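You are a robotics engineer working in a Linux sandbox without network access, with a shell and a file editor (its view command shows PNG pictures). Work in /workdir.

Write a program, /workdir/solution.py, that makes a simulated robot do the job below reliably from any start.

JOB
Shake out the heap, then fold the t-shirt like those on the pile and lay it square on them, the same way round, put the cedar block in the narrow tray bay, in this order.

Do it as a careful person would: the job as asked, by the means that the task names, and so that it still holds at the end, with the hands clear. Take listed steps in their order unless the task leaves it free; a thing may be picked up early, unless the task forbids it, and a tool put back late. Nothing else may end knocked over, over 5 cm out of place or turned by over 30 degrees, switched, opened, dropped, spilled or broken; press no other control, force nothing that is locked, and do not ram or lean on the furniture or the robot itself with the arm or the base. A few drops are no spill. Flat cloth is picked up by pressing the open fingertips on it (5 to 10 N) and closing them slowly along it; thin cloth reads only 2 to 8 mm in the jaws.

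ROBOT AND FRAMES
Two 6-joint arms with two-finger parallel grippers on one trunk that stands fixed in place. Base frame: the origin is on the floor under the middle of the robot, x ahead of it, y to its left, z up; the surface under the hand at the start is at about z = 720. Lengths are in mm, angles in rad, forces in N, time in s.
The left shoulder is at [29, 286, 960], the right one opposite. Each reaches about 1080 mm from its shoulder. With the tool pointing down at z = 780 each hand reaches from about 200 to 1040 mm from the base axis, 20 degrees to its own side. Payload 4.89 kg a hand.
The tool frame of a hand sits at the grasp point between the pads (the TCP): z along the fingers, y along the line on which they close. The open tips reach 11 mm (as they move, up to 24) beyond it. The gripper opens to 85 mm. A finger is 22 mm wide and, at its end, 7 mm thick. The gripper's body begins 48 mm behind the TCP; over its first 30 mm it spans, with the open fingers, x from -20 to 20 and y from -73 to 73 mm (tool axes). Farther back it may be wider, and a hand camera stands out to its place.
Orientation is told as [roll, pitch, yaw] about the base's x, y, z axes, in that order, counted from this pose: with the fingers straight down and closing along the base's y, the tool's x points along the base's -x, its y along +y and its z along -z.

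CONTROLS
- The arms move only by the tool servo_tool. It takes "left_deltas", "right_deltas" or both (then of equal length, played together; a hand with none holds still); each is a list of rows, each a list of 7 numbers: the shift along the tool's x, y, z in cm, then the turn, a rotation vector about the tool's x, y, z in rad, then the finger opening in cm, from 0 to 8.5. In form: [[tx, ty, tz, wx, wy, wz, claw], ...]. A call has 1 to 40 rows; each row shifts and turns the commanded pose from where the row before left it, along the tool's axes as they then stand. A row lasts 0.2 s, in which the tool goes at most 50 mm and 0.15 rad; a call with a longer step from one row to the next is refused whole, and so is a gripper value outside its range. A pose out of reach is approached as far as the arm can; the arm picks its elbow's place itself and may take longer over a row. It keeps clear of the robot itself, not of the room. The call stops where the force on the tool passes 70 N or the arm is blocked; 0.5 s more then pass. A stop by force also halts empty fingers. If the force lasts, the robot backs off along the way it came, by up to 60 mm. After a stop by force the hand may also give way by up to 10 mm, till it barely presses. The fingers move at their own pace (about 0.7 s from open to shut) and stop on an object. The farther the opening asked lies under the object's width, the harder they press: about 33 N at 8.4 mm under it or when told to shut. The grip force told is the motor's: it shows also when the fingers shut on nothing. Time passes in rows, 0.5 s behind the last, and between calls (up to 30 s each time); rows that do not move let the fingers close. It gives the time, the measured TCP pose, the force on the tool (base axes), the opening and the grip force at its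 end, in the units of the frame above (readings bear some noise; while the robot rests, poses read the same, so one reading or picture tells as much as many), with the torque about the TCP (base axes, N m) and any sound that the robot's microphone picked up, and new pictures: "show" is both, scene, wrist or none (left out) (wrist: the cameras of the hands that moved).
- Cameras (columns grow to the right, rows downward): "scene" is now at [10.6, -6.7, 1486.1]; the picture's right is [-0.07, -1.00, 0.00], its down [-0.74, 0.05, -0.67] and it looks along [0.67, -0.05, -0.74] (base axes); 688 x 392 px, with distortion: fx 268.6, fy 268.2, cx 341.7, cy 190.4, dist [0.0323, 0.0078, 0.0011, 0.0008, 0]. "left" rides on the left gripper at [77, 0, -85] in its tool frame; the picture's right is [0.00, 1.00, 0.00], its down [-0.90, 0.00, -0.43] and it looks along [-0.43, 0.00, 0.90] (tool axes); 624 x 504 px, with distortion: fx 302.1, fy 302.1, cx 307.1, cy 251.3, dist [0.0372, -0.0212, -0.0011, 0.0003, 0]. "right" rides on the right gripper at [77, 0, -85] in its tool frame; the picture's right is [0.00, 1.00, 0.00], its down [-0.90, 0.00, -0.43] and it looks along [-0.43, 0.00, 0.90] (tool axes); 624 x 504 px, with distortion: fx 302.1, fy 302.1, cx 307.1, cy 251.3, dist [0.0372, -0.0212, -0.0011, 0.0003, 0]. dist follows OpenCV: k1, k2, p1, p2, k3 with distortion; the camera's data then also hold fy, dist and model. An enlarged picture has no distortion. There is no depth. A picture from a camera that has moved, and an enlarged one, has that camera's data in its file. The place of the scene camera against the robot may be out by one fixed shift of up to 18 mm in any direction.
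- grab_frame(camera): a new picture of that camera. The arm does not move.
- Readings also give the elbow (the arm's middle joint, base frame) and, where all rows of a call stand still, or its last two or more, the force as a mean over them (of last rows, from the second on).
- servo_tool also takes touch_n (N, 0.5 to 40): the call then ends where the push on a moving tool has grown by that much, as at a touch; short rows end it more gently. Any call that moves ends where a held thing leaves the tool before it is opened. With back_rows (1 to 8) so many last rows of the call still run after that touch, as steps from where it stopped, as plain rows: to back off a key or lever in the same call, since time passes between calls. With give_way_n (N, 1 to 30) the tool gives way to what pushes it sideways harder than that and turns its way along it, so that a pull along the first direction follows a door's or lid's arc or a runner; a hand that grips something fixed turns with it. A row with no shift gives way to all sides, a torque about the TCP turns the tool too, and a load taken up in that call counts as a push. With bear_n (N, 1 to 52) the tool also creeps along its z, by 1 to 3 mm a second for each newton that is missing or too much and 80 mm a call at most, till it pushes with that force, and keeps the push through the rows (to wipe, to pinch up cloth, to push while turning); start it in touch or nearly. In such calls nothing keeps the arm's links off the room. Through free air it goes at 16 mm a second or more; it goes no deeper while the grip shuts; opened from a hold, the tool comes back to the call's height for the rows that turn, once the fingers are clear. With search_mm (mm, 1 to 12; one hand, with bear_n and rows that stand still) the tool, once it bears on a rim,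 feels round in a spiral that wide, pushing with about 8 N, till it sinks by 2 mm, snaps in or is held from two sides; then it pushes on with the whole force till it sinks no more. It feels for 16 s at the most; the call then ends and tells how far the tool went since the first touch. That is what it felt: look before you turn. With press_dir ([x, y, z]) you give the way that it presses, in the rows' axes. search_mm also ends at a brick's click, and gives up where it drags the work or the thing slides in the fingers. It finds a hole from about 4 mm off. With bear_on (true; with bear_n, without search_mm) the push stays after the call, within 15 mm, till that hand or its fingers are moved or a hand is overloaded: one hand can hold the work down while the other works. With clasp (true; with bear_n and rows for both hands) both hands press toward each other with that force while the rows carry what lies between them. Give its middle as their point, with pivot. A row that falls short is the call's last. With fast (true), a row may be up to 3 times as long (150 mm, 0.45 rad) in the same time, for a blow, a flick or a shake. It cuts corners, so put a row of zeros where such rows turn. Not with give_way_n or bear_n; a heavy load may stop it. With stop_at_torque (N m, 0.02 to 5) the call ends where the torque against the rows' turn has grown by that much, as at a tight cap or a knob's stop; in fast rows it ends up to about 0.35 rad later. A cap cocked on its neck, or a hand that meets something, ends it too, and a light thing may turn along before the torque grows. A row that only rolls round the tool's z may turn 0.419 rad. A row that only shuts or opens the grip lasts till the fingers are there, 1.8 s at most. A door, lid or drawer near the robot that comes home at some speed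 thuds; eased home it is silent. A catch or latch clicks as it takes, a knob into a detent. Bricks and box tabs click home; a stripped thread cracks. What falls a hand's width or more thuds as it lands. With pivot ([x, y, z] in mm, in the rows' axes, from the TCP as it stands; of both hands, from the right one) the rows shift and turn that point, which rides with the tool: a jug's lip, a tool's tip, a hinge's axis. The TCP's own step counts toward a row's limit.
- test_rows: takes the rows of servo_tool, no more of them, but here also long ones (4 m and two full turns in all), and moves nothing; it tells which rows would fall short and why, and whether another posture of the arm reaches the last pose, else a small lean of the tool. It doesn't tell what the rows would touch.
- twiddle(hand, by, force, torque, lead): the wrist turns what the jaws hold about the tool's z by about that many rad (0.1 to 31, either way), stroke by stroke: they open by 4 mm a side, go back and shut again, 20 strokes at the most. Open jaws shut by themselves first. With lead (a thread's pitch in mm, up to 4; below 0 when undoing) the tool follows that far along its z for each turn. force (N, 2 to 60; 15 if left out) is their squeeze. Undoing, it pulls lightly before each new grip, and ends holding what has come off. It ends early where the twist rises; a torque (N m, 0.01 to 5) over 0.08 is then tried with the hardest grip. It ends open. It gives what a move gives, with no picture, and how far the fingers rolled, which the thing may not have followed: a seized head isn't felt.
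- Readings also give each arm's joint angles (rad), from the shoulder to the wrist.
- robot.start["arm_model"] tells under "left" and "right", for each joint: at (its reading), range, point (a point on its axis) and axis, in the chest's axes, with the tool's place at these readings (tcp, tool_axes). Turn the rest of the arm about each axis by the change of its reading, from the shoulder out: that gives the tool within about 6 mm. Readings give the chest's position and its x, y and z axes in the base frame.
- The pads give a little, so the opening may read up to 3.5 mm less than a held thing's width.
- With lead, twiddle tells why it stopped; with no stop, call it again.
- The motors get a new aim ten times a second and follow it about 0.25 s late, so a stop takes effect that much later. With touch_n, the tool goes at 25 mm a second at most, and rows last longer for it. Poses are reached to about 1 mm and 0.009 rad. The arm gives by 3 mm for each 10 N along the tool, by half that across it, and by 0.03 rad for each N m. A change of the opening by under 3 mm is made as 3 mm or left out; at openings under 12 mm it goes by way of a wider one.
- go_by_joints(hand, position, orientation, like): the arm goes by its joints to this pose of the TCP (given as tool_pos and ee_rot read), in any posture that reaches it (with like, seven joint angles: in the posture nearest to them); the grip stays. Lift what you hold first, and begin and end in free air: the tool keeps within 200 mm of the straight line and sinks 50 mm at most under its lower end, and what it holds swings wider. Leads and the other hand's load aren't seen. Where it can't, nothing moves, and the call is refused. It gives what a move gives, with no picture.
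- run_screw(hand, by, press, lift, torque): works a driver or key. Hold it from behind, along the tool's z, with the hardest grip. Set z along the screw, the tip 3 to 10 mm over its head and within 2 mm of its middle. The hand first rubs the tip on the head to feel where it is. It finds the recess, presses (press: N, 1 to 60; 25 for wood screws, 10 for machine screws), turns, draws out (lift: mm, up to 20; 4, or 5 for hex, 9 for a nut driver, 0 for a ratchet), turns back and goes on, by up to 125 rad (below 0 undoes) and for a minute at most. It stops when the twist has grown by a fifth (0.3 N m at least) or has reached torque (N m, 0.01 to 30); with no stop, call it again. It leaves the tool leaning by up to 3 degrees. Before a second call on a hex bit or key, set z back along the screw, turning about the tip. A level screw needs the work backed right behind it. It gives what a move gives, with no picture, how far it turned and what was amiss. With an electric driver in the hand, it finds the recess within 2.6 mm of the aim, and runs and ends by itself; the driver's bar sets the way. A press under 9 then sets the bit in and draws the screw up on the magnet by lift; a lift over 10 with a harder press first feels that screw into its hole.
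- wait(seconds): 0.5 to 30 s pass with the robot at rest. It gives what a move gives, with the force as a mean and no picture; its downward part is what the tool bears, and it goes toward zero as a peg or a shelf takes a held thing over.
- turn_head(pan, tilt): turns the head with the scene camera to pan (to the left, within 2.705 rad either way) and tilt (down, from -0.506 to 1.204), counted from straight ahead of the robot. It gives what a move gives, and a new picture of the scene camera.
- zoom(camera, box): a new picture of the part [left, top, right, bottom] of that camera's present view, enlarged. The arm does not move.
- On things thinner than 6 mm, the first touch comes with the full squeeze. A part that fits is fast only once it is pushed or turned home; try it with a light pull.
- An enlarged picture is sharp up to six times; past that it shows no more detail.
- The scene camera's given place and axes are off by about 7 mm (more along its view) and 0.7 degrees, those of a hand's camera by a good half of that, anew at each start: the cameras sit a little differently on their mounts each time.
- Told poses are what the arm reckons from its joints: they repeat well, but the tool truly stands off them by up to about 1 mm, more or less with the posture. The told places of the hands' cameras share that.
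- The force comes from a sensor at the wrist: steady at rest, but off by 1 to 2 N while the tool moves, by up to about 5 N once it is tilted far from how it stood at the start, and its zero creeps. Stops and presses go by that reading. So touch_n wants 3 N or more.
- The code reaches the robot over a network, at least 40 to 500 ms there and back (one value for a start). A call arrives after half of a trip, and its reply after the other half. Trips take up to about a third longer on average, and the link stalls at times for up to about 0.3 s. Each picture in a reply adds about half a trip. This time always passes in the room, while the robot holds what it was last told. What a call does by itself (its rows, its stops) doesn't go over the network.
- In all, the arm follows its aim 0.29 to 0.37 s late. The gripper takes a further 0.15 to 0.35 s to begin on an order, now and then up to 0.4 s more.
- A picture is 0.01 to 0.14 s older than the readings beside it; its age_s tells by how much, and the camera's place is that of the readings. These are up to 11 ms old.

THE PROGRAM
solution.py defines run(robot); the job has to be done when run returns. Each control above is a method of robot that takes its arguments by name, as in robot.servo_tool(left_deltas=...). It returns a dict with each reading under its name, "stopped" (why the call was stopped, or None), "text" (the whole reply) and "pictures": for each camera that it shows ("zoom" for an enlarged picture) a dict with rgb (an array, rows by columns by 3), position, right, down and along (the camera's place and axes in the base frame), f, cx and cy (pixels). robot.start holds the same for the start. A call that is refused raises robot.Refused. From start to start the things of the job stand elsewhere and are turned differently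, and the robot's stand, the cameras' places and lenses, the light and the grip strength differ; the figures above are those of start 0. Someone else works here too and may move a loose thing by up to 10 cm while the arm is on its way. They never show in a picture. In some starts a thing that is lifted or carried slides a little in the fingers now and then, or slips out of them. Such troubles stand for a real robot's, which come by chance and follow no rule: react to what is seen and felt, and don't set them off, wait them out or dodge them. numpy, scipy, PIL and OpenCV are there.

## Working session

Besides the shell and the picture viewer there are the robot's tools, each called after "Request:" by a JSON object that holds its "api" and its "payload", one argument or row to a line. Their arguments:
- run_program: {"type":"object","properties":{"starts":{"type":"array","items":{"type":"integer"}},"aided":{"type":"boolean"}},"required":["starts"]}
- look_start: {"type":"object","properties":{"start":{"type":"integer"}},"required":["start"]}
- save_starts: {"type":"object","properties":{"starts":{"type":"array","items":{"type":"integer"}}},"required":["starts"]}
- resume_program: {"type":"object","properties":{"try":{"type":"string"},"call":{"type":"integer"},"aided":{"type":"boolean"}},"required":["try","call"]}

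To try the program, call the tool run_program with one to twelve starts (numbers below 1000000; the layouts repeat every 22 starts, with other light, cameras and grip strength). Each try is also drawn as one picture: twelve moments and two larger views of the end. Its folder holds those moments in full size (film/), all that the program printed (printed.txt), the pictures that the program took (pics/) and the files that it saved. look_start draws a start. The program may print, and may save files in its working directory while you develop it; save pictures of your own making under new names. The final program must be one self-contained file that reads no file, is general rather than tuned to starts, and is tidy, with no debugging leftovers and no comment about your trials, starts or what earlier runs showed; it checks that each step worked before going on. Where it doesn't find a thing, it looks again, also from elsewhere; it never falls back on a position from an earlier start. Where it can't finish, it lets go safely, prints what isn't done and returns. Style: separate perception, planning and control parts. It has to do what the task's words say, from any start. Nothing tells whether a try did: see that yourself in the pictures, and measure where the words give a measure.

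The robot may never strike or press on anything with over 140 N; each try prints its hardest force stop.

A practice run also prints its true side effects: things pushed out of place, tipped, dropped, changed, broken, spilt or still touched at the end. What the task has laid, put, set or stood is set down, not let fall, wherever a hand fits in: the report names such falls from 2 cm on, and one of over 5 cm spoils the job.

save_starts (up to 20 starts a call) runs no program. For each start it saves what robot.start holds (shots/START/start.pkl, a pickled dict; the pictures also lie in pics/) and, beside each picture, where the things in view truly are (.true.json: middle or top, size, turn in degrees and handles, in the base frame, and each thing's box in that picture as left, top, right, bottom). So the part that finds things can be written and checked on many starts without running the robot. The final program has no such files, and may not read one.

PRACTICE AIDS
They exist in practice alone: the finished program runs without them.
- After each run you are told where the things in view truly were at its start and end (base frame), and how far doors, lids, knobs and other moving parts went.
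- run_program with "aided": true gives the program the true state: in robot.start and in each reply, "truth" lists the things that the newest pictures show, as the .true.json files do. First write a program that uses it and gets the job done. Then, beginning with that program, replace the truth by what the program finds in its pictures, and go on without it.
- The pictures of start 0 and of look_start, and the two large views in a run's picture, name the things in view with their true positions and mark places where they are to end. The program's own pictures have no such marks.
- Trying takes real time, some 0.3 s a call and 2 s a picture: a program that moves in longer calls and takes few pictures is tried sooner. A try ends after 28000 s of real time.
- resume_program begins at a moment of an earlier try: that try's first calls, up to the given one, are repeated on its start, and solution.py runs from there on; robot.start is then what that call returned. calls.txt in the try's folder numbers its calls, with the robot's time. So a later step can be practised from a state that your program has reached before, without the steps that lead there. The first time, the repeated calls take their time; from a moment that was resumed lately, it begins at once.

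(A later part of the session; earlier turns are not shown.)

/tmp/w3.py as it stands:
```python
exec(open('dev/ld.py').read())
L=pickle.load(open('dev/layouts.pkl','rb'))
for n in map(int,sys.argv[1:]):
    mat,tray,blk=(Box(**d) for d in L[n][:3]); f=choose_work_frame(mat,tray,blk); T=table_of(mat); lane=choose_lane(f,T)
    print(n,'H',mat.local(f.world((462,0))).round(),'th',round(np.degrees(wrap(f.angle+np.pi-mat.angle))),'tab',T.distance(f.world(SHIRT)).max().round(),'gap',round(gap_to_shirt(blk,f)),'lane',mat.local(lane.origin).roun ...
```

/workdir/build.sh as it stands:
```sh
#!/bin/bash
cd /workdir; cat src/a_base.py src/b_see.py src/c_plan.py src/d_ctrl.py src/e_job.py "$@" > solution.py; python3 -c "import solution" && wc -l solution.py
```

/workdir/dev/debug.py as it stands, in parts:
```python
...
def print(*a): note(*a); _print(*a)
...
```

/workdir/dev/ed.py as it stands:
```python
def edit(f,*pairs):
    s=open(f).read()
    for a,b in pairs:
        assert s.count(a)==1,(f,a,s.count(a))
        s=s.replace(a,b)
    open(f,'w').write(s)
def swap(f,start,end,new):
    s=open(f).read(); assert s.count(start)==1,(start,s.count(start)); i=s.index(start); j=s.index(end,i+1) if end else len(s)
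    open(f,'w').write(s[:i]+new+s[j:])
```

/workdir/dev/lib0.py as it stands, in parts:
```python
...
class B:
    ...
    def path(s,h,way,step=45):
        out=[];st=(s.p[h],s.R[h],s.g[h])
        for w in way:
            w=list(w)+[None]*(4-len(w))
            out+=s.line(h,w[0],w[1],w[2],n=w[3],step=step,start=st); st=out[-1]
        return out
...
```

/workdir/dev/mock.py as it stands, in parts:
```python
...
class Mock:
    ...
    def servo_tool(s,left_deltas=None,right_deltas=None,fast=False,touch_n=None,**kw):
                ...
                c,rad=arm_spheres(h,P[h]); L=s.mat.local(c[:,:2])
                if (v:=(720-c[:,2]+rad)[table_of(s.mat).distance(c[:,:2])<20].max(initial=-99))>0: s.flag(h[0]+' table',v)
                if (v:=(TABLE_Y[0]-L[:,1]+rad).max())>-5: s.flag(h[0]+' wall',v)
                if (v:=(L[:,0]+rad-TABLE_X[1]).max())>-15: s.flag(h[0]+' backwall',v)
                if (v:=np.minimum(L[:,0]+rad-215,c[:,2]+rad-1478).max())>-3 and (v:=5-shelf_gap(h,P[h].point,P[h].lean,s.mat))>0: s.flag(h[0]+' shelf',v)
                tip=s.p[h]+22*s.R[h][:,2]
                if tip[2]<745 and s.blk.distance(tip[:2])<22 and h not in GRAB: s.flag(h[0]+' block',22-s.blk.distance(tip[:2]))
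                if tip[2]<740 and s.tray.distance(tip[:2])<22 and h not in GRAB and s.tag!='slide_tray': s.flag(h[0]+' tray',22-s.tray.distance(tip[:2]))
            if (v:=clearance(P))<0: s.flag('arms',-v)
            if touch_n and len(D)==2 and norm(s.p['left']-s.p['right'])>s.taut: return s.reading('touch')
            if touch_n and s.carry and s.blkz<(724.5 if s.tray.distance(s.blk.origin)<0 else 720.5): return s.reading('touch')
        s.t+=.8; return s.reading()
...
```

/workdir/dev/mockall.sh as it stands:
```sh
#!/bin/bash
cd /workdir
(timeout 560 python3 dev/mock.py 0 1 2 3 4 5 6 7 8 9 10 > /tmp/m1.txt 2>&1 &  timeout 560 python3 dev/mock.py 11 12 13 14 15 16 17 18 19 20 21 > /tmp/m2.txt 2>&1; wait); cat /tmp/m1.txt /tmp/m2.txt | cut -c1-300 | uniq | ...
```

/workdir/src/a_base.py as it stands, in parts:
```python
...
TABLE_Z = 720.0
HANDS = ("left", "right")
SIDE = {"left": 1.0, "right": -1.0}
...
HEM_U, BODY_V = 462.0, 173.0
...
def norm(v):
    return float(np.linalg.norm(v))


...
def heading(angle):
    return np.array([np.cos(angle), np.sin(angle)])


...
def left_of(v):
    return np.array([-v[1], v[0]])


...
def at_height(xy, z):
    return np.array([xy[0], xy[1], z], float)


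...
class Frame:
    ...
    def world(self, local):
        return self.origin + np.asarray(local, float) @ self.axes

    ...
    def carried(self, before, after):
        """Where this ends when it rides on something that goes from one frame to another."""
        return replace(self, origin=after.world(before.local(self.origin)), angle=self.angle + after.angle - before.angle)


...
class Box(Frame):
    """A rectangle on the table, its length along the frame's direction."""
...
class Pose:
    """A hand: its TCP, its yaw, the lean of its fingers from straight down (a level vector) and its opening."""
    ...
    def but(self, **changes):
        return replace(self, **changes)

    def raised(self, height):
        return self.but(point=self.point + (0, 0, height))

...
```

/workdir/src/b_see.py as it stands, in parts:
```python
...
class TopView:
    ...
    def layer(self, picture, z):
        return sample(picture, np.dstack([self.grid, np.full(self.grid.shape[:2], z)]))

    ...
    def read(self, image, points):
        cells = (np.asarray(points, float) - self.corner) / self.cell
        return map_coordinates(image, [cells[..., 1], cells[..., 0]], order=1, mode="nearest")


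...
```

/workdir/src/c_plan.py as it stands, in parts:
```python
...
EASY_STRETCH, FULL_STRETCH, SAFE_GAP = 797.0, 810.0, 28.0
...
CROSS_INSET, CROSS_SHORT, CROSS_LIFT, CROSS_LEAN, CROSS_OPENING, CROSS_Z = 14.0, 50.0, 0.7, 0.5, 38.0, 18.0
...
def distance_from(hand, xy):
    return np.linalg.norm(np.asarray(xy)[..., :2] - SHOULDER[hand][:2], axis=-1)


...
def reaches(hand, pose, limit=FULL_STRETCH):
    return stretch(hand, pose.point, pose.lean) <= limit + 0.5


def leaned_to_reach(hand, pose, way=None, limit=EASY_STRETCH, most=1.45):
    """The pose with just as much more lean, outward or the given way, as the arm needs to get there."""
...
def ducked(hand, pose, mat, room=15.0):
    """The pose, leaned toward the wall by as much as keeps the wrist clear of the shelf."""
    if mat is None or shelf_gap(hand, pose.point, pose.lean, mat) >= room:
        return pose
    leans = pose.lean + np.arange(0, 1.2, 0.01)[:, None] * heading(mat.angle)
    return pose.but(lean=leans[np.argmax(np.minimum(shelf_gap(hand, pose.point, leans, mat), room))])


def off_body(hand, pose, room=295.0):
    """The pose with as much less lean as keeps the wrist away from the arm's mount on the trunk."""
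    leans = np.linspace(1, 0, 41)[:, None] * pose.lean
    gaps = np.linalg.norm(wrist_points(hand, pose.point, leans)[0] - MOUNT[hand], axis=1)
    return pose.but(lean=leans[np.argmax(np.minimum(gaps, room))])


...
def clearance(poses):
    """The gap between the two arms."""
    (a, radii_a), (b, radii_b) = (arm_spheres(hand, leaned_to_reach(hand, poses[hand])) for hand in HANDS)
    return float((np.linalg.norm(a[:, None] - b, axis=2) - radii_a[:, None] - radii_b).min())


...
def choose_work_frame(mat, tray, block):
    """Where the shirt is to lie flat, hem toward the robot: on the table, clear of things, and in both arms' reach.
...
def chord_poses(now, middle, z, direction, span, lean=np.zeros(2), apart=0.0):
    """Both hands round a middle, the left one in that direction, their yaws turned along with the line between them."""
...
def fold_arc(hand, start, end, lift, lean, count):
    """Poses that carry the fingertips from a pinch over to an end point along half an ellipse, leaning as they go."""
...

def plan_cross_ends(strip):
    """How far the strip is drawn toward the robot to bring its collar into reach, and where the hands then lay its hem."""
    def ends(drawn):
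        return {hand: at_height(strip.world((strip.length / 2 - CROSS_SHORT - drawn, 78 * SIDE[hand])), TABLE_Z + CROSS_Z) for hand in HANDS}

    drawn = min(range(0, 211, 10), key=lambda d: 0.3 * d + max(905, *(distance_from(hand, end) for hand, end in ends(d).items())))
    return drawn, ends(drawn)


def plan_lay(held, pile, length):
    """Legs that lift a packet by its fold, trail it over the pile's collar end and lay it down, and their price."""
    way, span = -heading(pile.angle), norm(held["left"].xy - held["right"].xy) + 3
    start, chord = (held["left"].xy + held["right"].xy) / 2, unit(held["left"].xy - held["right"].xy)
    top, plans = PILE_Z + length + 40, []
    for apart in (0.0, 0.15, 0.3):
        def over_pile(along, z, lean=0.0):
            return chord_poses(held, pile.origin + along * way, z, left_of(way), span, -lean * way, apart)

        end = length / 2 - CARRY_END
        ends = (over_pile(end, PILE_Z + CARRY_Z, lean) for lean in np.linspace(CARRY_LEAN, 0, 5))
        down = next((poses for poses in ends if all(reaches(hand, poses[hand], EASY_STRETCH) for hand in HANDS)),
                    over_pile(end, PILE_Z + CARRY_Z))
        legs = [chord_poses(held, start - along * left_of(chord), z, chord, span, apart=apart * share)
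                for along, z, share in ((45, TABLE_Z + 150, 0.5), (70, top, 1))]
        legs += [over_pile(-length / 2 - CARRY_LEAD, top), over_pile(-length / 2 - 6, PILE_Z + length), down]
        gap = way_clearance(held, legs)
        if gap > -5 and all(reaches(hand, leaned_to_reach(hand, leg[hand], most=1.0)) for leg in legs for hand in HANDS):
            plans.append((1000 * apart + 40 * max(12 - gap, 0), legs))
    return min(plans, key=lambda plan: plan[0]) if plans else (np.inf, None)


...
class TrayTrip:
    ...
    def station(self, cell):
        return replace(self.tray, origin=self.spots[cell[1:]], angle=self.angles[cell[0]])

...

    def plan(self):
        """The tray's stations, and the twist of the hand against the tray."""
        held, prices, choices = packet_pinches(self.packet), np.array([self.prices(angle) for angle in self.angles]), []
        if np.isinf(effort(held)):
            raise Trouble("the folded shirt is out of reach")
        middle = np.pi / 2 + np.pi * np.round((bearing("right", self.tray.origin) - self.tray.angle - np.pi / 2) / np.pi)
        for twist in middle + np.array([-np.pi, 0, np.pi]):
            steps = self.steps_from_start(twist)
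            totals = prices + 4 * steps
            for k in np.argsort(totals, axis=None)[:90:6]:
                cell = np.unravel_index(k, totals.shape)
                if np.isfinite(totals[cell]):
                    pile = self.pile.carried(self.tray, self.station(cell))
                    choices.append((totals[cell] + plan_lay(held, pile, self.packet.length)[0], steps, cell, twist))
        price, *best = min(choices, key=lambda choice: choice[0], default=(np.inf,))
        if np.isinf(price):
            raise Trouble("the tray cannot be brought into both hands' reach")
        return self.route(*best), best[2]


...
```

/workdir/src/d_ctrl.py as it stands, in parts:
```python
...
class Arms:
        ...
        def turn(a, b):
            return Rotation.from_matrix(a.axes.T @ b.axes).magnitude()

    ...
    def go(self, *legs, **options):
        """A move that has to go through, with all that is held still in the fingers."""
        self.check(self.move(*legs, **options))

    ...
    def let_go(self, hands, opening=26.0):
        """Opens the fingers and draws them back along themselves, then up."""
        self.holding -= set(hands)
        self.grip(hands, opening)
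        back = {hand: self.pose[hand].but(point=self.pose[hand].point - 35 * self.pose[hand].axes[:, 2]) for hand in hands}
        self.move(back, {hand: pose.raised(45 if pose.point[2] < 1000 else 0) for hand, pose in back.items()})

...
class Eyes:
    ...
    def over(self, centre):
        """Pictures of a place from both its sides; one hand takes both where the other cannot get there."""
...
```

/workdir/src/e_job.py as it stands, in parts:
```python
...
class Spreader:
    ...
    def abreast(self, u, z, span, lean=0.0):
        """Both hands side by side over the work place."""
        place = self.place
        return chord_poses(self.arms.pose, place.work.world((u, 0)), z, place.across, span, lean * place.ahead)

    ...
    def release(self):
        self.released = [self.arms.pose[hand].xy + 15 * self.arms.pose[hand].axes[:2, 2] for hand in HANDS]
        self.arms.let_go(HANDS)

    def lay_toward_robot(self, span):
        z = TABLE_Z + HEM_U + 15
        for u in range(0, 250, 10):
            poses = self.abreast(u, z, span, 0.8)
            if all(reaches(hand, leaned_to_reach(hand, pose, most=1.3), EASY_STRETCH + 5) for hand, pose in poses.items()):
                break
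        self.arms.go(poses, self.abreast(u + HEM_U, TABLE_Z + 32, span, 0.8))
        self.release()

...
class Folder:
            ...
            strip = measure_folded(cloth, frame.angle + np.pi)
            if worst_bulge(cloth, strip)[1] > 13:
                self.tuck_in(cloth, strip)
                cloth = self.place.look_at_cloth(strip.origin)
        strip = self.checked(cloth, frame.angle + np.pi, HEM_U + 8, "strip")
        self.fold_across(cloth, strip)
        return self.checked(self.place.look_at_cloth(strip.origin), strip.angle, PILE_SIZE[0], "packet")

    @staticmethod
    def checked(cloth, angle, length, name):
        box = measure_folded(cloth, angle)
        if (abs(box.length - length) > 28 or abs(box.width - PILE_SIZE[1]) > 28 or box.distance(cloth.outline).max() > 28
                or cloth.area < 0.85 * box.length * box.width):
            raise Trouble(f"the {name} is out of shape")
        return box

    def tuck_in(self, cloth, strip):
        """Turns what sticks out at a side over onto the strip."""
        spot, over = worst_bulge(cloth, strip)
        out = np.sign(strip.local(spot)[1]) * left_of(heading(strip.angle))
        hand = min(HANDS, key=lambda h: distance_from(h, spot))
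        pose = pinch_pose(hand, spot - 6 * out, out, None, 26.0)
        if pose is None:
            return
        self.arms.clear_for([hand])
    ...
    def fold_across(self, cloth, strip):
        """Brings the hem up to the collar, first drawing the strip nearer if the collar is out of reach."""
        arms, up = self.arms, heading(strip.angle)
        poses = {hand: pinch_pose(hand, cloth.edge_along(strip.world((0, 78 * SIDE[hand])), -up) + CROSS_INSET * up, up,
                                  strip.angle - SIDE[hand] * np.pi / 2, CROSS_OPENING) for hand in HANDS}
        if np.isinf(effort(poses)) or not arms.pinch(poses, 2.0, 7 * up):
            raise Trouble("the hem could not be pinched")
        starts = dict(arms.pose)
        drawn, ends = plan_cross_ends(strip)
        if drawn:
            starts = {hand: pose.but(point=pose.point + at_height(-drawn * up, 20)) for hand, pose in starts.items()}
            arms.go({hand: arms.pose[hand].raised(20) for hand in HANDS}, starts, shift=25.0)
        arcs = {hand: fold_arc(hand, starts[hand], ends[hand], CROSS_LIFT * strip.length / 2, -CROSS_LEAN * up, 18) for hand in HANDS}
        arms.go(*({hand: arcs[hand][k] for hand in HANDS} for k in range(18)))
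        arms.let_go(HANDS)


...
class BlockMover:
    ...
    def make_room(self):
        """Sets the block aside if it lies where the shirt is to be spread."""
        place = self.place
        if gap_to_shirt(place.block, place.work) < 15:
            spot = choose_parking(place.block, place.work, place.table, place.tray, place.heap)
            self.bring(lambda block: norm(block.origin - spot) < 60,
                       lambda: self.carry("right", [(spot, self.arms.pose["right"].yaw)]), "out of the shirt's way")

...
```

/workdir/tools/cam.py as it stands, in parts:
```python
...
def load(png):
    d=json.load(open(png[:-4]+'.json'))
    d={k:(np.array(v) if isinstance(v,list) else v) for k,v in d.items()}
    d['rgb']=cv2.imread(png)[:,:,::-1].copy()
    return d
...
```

```bash
cd /workdir; python3 - <<'E'
import sys; sys.path.insert(0,'dev')
from ed import *
swap('src/c_plan.py','def plan_cross_ends(strip):','def plan_lay(', '''def plan_cross_fold(held, strip):
    """Legs that draw the strip toward the robot to bring its collar into reach, and legs that then turn its hem over."""
    up, plans = heading(strip.angle), []
    for drawn in range(0, 211, 10):
        starts = {hand: pose.but(point=pose.point + at_height(-drawn * up, 20 * (drawn > 0))) for hand, pose in held.items()}
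        ends = {hand: at_height(strip.world((strip.length / 2 - CROSS_SHORT - drawn, 78 * SIDE[hand])), TABLE_Z + CROSS_Z) for hand in HANDS}
        far = max(distance_from(hand, end) for hand, end in ends.items())
        plans.append((0.3 * drawn + max(far, 905) + 10 * max(10 - clearance(starts), 0), drawn, starts, ends))
    _, drawn, starts, ends = min(plans, key=lambda plan: plan[0])
    arcs = [fold_arc(hand, starts[hand], ends[hand], CROSS_LIFT * strip.length / 2, -CROSS_LEAN * up, 18) for hand in HANDS]
    return [{hand: pose.raised(20) for hand, pose in held.items()}, starts] * (drawn > 0), [dict(zip(HANDS, pair)) for pair in zip(*arcs)]


''')
swap('src/e_job.py','        starts = dict(arms.pose)\n','        arms.let_go(HANDS)\n\n\nclass Stacker','''        draw, turn = plan_cross_fold(dict(arms.pose), strip)
        if draw:
            arms.go(*draw, shift=25.0)
        arms.go(*turn)
''')
edit('src/e_job.py',("place.work) < 15:","place.work) < 35:"))
swap('src/c_plan.py',"            for k in np.argsort(totals, axis=None)[:90:6]:","        price, *best = min(choices",'''            for cell in self.candidates(totals):
                pile = self.pile.carried(self.tray, self.station(cell))
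                choices.append((totals[cell] + plan_lay(held, pile, self.packet.length)[0], steps, cell, twist))
''')
edit('src/c_plan.py',('''    def plan(self):
        """The tray's stations''','''    @staticmethod
    def candidates(totals):
        """Some of the cheapest cells of all, and the cheapest for each turn."""
        cells = [np.unravel_index(k, totals.shape) for k in np.argsort(totals, axis=None)[:90:6]]
        cells += [(turn, *np.unravel_index(np.argmin(layer), layer.shape)) for turn, layer in enumerate(totals)]
        return [cell for cell in cells if np.isfinite(totals[cell])]

    def plan(self):
        """The tray's stations'''))
E
grep -n "def fold_across" -A14 src/e_job.py; python3 /tmp/w3.py $(seq 0 20) | cut -c1-60; timeout 500 python3 dev/mock.py 21
```

```text
408:    def fold_across(self, cloth, strip):
409-        """Brings the hem up to the collar, first drawing the strip nearer if the collar is out of reach."""
410-        arms, up = self.arms, heading(strip.angle)
411-        poses = {hand: pinch_pose(hand, cloth.edge_along(strip.world((0, 78 * SIDE[hand])), -up) + CROSS_INSET * up, up,
412-                                  strip.angle - SIDE[hand] * np.pi / 2, CROSS_OPENING) for hand in HANDS}
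413-        if np.isinf(effort(poses)) or not arms.pinch(poses, 2.0, 7 * up):
414-            raise Trouble("the hem could not be pinched")
415-        draw, turn = plan_cross_fold(dict(arms.pose), strip)
416-        if draw:
417-            arms.go(*draw, shift=25.0)
418-        arms.go(*turn)
419-        arms.let_go(HANDS)
420-
421-
422-class Stacker:
0 H [-142.  -25.] th 0 tab -88.0 gap 48 lane [ 50. -25.] [27
1 H [-57. 185.] th -51 tab -39.0 gap 54 lane [65. 36.] [270.
2 H [-202. -115.] th 0 tab -28.0 gap 169 lane [ -10. -115.] 
3 H [-217.    5.] th 0 tab -13.0 gap 28 lane [-25.   5.] [27
4 H [-59. 169.] th -45 tab -49.0 gap 70 lane [77. 33.] [270.
5 H [-172.  -40.] th 0 tab -58.0 gap 58 lane [ 20. -40.] [27
6 H [-57. 170.] th -51 tab -39.0 gap 48 lane [65. 21.] [270.
7 H [-172.  -10.] th 0 tab -58.0 gap 57 lane [ 20. -10.] [27
8 H [-187.  -40.] th 0 tab -43.0 gap 63 lane [  5. -40.] [27
9 H [-171.  -48.] th 6 tab -42.0 gap 42 lane [ 20. -29.] [27
10 H [-187.  -25.] th 0 tab -43.0 gap 72 lane [  5. -25.] [2
11 H [-57. 171.] th -46 tab -49.0 gap 55 lane [77. 34.] [270
12 H [-172.    5.] th 0 tab -58.0 gap 52 lane [20.  5.] [270
13 H [-44. 109.] th -45 tab -64.0 gap 50 lane [ 92. -27.] [2
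14 H [-187.  -70.] th 0 tab -43.0 gap 98 lane [  5. -70.] [2
15 H [-62. 166.] th -44 tab -48.0 gap 50 lane [76. 33.] [270
16 H [-187.    5.] th 0 tab -43.0 gap 71 lane [5. 5.] [270. 
17 H [-172.  -55.] th 0 tab -58.0 gap 50 lane [ 20. -55.] [2
18 H [-202.  -10.] th 0 tab -28.0 gap 58 lane [-10. -10.] [2
19 H [-202.  -85.] th 0 tab -28.0 gap 116 lane [-10. -85.] [
20 H [-172.  -25.] th 0 tab -58.0 gap 51 lane [ 20. -25.] [2
   cal [np.float64(2.3), np.float64(0.7)] [ 0.2 -0.4]
spreading goes on after: the shirt hangs the wrong way round
   packet [ 781. -311.] 17 pile [ 446. -406.] 17 price 176 [(853, 0.4), (500, 0.4)]
21 t=453 cpu=18 last ['find'] 54 {'lay_toward_robot:arms': 26.94, 'slide_tray:overhang': 82.76} blk [-143.    0.] tray [ 0. -0.]
```

```bash
cd /workdir; cat > /tmp/w7.py <<'E'
exec(open('/workdir/dev/ld.py').read())
L=pickle.load(open('/workdir/dev/layouts.pkl','rb')); mat,tray,blk=(Box(**d) for d in L[21][:3])
f=choose_work_frame(mat,tray,blk); a=f.angle-np.pi; A=heading(a); Lf=left_of(A)
print(f.origin,np.degrees(a))
def wr(h,p): return leaned_to_reach(h, ducked(h, off_body(h, p), mat), limit=FULL_STRETCH - 3)
for yawoff in (0,-1.57):
  now={h:Pose(at_height(f.world((450,-156*SIDE[h])),740),a+yawoff*SIDE[h]) for h in HANDS}
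  for lean,apart in ((0.8,0),(0.8,0.15),(0.8,0.3),(0.5,0),(0.5,0.2)):
    out=[]
    for k in np.linspace(0,1,6):
        P=chord_poses(now,f.world((462*k,0)),1197-445*k,Lf,320,lean*A,apart); P={h:wr(h,p) for h,p in P.items()}
        out.append((round(clearance(P)),[round(norm(p.lean),1) for p in P.values()],int(reaches('left',P['left']))))
    print(yawoff,lean,apart,out)
E
python3 /tmp/w7.py
```

```text
[1008.49865635 -262.98924237] 17.188733853924788
0 0.8 0 [(251, [1.4, 0.9], 0), (213, [0.9, 0.8], 1), (182, [0.8, 0.8], 1), (170, [0.8, 0.8], 1), (123, [0.8, 0.8], 1), (57, [0.8, 0.8], 1)]
0 0.8 0.15 [(263, [1.4, 0.9], 0), (250, [0.8, 0.8], 1), (232, [0.8, 0.8], 1), (193, [0.8, 0.8], 1), (130, [0.8, 0.8], 1), (62, [0.8, 0.8], 1)]
0 0.8 0.3 [(272, [1.4, 1.0], 0), (261, [0.9, 0.9], 1), (250, [0.9, 0.9], 1), (207, [0.9, 0.9], 1), (146, [0.9, 0.9], 1), (71, [0.9, 0.9], 1)]
0 0.5 0 [(214, [1.4, 0.8], 1), (223, [0.7, 0.5], 1), (178, [0.5, 0.5], 1), (163, [0.5, 0.5], 1), (149, [0.5, 0.5], 1), (110, [0.5, 0.5], 1)]
0 0.5 0.2 [(237, [1.3, 0.8], 1), (261, [0.7, 0.5], 1), (248, [0.5, 0.5], 1), (236, [0.5, 0.5], 1), (188, [0.5, 0.5], 1), (119, [0.5, 0.5], 1)]
-1.57 0.8 0 [(256, [1.4, 0.9], 0), (213, [0.9, 0.8], 1), (182, [0.8, 0.8], 1), (170, [0.8, 0.8], 1), (123, [0.8, 0.8], 1), (57, [0.8, 0.8], 1)]
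-1.57 0.8 0.15 [(272, [1.4, 0.9], 0), (250, [0.8, 0.8], 1), (232, [0.8, 0.8], 1), (193, [0.8, 0.8], 1), (130, [0.8, 0.8], 1), (62, [0.8, 0.8], 1)]
-1.57 0.8 0.3 [(283, [1.4, 1.0], 0), (272, [0.9, 0.9], 1), (250, [0.9, 0.9], 1), (207, [0.9, 0.9], 1), (146, [0.9, 0.9], 1), (71, [0.9, 0.9], 1)]
-1.57 0.5 0 [(225, [1.4, 0.8], 1), (223, [0.7, 0.5], 1), (178, [0.5, 0.5], 1), (163, [0.5, 0.5], 1), (149, [0.5, 0.5], 1), (110, [0.5, 0.5], 1)]
-1.57 0.5 0.2 [(256, [1.3, 0.8], 1), (271, [0.7, 0.5], 1), (248, [0.5, 0.5], 1), (236, [0.5, 0.5], 1), (188, [0.5, 0.5], 1), (119, [0.5, 0.5], 1)]
```

```bash
cd /workdir; sed -e "s/if (v:=clearance(P))<0: s.flag('arms',-v)/if (v:=clearance(P))<0: s.flag('arms',-v); print(s.tag,round(v),[(P[h].point.round().tolist(),round(P[h].yaw,2),P[h].lean.round(2).tolist(),P[h].opening) for h in HANDS])/" dev/mock.py > /tmp/mock2.py; timeout 500 python3 /tmp/mock2.py 21 3
```

```text
   cal [np.float64(2.3), np.float64(0.7)] [ 0.2 -0.4]
spreading goes on after: the shirt hangs the wrong way round
lay_toward_robot -20 [([447.0, -265.0, 776.0], -1.27, [0.76, 0.24], np.float64(26.0)), ([544.0, -579.0, 776.0], 1.87, [0.76, 0.24], np.float64(26.0))]
lay_toward_robot -27 [([447.0, -265.0, 821.0], -1.27, [0.76, 0.24], np.float64(26.0)), ([544.0, -579.0, 821.0], 1.87, [0.76, 0.24], np.float64(26.0))]
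   packet [ 781. -311.] 17 pile [ 446. -406.] 17 price 176 [(853, 0.4), (500, 0.4)]
21 t=453 cpu=18 last ['find'] 54 {'lay_toward_robot:arms': 26.94, 'slide_tray:overhang': 82.76} blk [-143.    0.] tray [ 0. -0.]
   cal [np.float64(1.0), np.float64(0.6)] [ 0.2 -0. ]
   packet [735. 149.] 0 pile [ 671. -196.] 28 price 0 [(826, 0.4), (758, 0.4)]
3 t=339 cpu=17 last ['find'] 42 {'slide_tray:overhang': 72.53} blk [-142.   -0.] tray [0. 0.]
```

```bash
cd /workdir; python3 - <<'E'
import sys; sys.path.insert(0,'dev')
from ed import *
edit('src/e_job.py',("""        self.arms.go(poses, self.abreast(u + HEM_U, TABLE_Z + 32, span, 0.8))
""","""        ends = [self.abreast(u + HEM_U, TABLE_Z + 32, span, lean) for lean in (0.8, 0.65, 0.5, 0.35)]
        self.arms.go(poses, max(ends, key=lambda end: min(clearance(end), 60)))
"""))
E
dev/mockall.sh
```

```text
   packet [798.  18.] 0 pile [ 571. -304.] 22 price 0 [(839, 0.4), (633, 0.4)]
0 t=307 cpu=16 last ['find'] 36 {'slide_tray:overhang': 60.47} blk [-143.   -0.] tray [-0. -0.]
   packet [761. 117.] -6 pile [ 691. -148.] -4 price 0 [(882, 0.0), (743, 0.0)]
1 t=303 cpu=15 last ['find'] 36 {'lay_away:r tray': 6.6, 'slide_tray:overhang': 107.62} blk [-144.   -0.] tray [ 0. -1.]
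   packet [793.  23.] 0 pile [ 649. -295.] 19 price 0 [(893, 0.0), (708, 0.0)]
2 t=327 cpu=15 last ['find'] 39 {'slide_tray:overhang': 93.42} blk [-143.   -0.] tray [-0. -0.]
   packet [735. 149.] 0 pile [ 671. -196.] 28 price 0 [(826, 0.4), (758, 0.4)]
3 t=339 cpu=17 last ['find'] 42 {'slide_tray:overhang': 72.53} blk [-142.   -0.] tray [0. 0.]
   packet [764.  86.] 0 pile [ 646. -173.] -2 price 0 [(855, 0.2), (697, 0.2)]
4 t=305 cpu=15 last ['find'] 36 {'slide_tray:overhang': 99.61} blk [-143.   -1.] tray [-1. -1.]
   packet [782.  57.] 0 pile [ 523. -195.] -3 price 0 [(779, 0.4), (572, 0.4)]
5 t=307 cpu=15 last ['find'] 36 {} blk [-143.   -0.] tray [-1.  0.]
   packet [784.  97.] -11 pile [ 719. -166.] -10 price 0 [(927, -0.09), (756, 0.0)]
6 t=308 cpu=11 last ['find'] 36 {'slide_tray:overhang': 99.93} blk [-143.   -1.] tray [ 1. -1.]
   packet [790.  40.] 0 pile [ 565. -227.] 1 price 0 [(822, 0.4), (612, 0.4)]
7 t=311 cpu=15 last ['find'] 36 {'slide_tray:overhang': 46.32} blk [-144.    0.] tray [-1. -1.]
   packet [772.  74.] 0 pile [ 616. -269.] 28 price 0 [(833, 0.4), (688, 0.4)]
8 t=321 cpu=15 last ['find'] 39 {'slide_tray:overhang': 74.77} blk [-142.   -0.] tray [-0.  0.]
   packet [759.  74.] 6 pile [ 609. -250.] 21 price 0 [(829, 0.4), (678, 0.4)]
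9 t=319 cpu=15 last ['find'] 39 {'slide_tray:overhang': 56.14} blk [-143.    0.] tray [-0. -0.]
   packet [782.  60.] 0 pile [ 619. -269.] 23 price 0 [(846, 0.4), (686, 0.4)]
10 t=318 cpu=17 last ['find'] 39 {'slide_tray:overhang': 69.6} blk [-142.    0.] tray [-1. -0.]
   packet [767.  88.] 0 pile [ 647. -193.] 6 price 0 [(852, 0.2), (707, 0.2)]
11 t=304 cpu=16 last ['find'] 36 {'slide_tray:overhang': 115.5} blk [-144.   -2.] tray [ 1. -1.]
   packet [751. 125.] 0 pile [ 547. -166.] 6 price 0 [(759, 0.4), (616, 0.4)]
12 t=320 cpu=18 last ['find'] 39 {} blk [-143.    0.] tray [-1. -1.]
   packet [776.  67.] 0 pile [ 653. -200.] 2 price 0 [(868, 0.1), (705, 0.1)]
13 t=315 cpu=16 last ['find'] 36 {'slide_tray:overhang': 125.31} blk [-144.   -0.] tray [ 0. -2.]
   packet [793.  34.] 0 pile [ 610. -288.] 21 price 0 [(856, 0.3), (672, 0.3)]
14 t=318 cpu=14 last ['find'] 39 {'slide_tray:overhang': 80.27} blk [-143.   -0.] tray [-0. -0.]
   packet [789.  39.] 0 pile [ 685. -235.] 4 price 0 [(911, -0.03), (733, 0.0)]
15 t=309 cpu=15 last ['find'] 36 {'slide_tray:overhang': 112.39} blk [-142.   40.] tray [-0.  0.]
   packet [766.  81.] 0 pile [ 601. -203.] 7 price 0 [(820, 0.4), (662, 0.4)]
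16 t=320 cpu=16 last ['find'] 39 {'slide_tray:overhang': 49.13} blk [-143.    0.] tray [-0. -0.]
   packet [780.  54.] 0 pile [ 541. -238.] 10 price 0 [(794, 0.4), (601, 0.4)]
17 t=320 cpu=16 last ['find'] 36 {'slide_tray:overhang': 45.84} blk [-143.   -0.] tray [-0. -0.]
   packet [742. 127.] 0 pile [ 682. -233.] 34 price 0 [(846, 0.4), (763, 0.4)]
18 t=338 cpu=16 last ['find'] 41 {'slide_tray:overhang': 73.93} blk [-142.    0.] tray [ 0. -0.]
   packet [779.  67.] 0 pile [ 644. -217.] 8 price 0 [(862, 0.2), (701, 0.2)]
19 t=321 cpu=13 last ['find'] 39 {'slide_tray:overhang': 66.1} blk [-143.    0.] tray [-0. -0.]
   packet [799.  18.] 0 pile [ 556. -249.] 3 price 0 [(829, 0.4), (601, 0.4)]
20 t=313 cpu=15 last ['find'] 36 {'slide_tray:overhang': 48.58} blk [-144.   -0.] tray [-0. -0.]
spreading goes on after: the shirt hangs the wrong way round
   packet [ 787. -308.] 17 pile [ 446. -406.] 17 price 178 [(853, 0.4), (499, 0.4)]
21 t=452 cpu=18 last ['find'] 54 {'slide_tray:overhang': 82.76} blk [-143.    0.] tray [ 0. -0.]
```

```bash
cd /workdir; ./build.sh dev/debug.py; cat dev/brief.py; cat dev/seq.py | head -30; cat dev/ends.py; cat dev/some.py
```

```text
2080 solution.py
import sys,glob,re
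for d in sorted(glob.glob(f'runs/{sys.argv[1]}_start*'),key=lambda d:int(re.findall(r'start(\d+)',d)[0])):
    n=re.findall(r'start(\d+)',d)[0]
    if len(sys.argv)>2 and n not in sys.argv[2:]: continue
    out=[]
    for l in open(glob.glob(d+'/**/log.txt',recursive=True)[0]):
        l=l.strip(); w=l.split()
        if not w: continue
        if w[0]=='>': out.append({'take_heap':'HEAP','take_tip':'TIP','take_tail':'TAIL','lay_away':'AWAY','tuck_in':'TUCK','take_off':'OFF','lay_by_hem':'HEM','change_hands':'CHG','fold_side':'SIDE','fold_across':'CROSS','slide_tray':'TRAY','lay':'LAY','put_down':'PUT','slide':'SLIDE','take':'BLK'}.get(w[1],''))
        elif w[0].startswith('look'): out.append(f"[{w[0][4:]}:a{w[3]}]")
        elif w[0]=='flat': out.append('f'+w[1][1:4]+('P' if w[-1]=='True' else ''))
        elif w[0]=='creased': out.append('c'+w[1][1:4])
        elif w[0]=='span': out.append('s'+w[1])
        elif w[0]=='flaw': out.append('flaw'+w[1])
        elif w[0] in('strip','packet'): out.append(w[0]+' '+' '.join(w[-3:]))
        elif w[0]=='print': out.append('pt'+w[-1][0])
        elif w[0] in('cal','pile','pinch','tray','trip','down','block','variant') or w[0].startswith('top'): pass
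        else: out.append('<'+l[:110]+'>')
    print(n+':',' '.join(x for x in out if x))
# usage: seq.py cols radius scale run_start:n,n ...   looks with fits and pinches drawn
exec(open('dev/ld.py').read())
import re
ims=[];labs=[]; R=float(sys.argv[2]); px=float(sys.argv[3])
for a in sys.argv[4:]:
    d,ks=a.split(':'); D=f'runs/{d.replace("_","_start")}'; log=open(D+'/log.txt').read()
    for k in map(int,ks.split(',')):
        r=look(f'{D}/look{k:02d}.pkl'); c=find_cloth(r['view'],r['table'],r['tray'])
        v=TopView(r['pics'],c.centre if c else r['centre'],R,2*R/px); im=ortho(v,k=0 if len(r['pics'])==1 else None)
        def dot(q,col,rad=3,t=1): cv2.circle(im,tuple(((np.array(q[:2])-v.corner)/v.cell).astype(int).tolist()),rad,col,t)
        part=log.split(f'look{k} ')[1].split('  look')[0]
        for x,y in re.findall(r'\[(-?[\d.]+), (-?[\d.]+)\], [\d.]+\)',part.split('pinch')[1].split('\n')[0] if 'pinch' in part else ''): dot((float(x),float(y)),(0,255,0),6)
        t=r['truth']
        if t and 'own_corners' in t:
            for i,q in enumerate(t['own_corners']): dot(q,(255,0,0) if i<2 else (0,200,255),3,-1)
            dot(t['neck'],(255,255,255),3,-1)
        ims.append(upright(im)); labs.append(f"{d}:{k} a{c and round(c.area/1000)}")
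mont(ims,'v/l.png',int(sys.argv[1]),1.0,labs)
# usage: ends.py RUN cols start:bayx,bayy,turn ...   last overhead picture of the pile, with the true pile outline
exec(open('dev/ld.py').read())
import json
from PIL import Image
ims=[];labs=[]
for a in sys.argv[3:]:
    s,k=a.split(':'); bx,by,t=map(float,k.split(',')); ang=np.radians(t+90)
    pile=Box(np.array([bx,by])+168*heading(ang)+4*left_of(heading(ang)),ang,244,215)
    best=None
    for j in sorted(glob.glob(f'runs/{sys.argv[1]}_start{s}/pics/*_right.json')):
        c=json.load(open(j)); p={k:(np.array(v) if isinstance(v,list) else v) for k,v in c.items()}
        p['rgb']=np.array(Image.open(j[:-4]+'png').convert('RGB'))
        for k2,k1 in (('f','fx'),): p.setdefault(k2,p.get(k1))
        if p['position'][2]>1100 and norm(p['position'][:2]-pile.origin)<260:
            u=project(p,at_height(pile.origin,780))
            if abs(u[0]-307)<70 and u[1]<260: best=p;name=j
    g=np.arange(-190,190,1.0); U,V=np.meshgrid(-g,-g,indexing='ij'); W=pile.world(np.dstack([U,V]))
    im=sample(best,np.dstack([W,np.full(U.shape,775.)]))[0][:,:,::-1].copy().astype(np.uint8)
    def px(p): l=pile.local(np.array(p)[...,:2]); return np.round(np.stack([190-l[...,1],190-l[...,0]],-1)).astype(np.int32)
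    cv2.polylines(im,[px(pile.corners())],True,(0,255,255),1)
    ims.append(im); labs.append(s+' '+name.split('/')[-1][:3])
mont(ims,'v/l.png',int(sys.argv[2]),1.0,labs)
# usage: some.py cols scale RUN_START:n,n ... : rectified top views (both hands' pictures at n-2,n where there) from pics/
exec(open('dev/ld.py').read())
ims=[];labs=[]
for a in sys.argv[3:]:
    d,ks=a.split(':'); d='runs/'+d.replace('_','_start')
    for k in ks.split(','):
        p=pic(glob.glob(f'{d}/pics/{int(k):03d}_*.png')[0]); c=p['position']+p['along']*(TABLE_Z-p['position'][2])/p['along'][2]
        v=TopView([p],c[:2],520,2.0); col,free=v.layer(p,TABLE_Z+5); m=is_cloth(col)&free
        b=v.blobs(m,5000); c=min((v.grid[x].mean(0) for x in b),key=lambda q:norm(q-p['position'][:2])) if b else c[:2]
        v=TopView([p],c,300,1.5); ims.append(upright(ortho(v,TABLE_Z+5))); labs.append(a.split(':')[0]+' '+k)
mont(ims,'v/l.png',int(sys.argv[1]),float(sys.argv[2]),labs)
```

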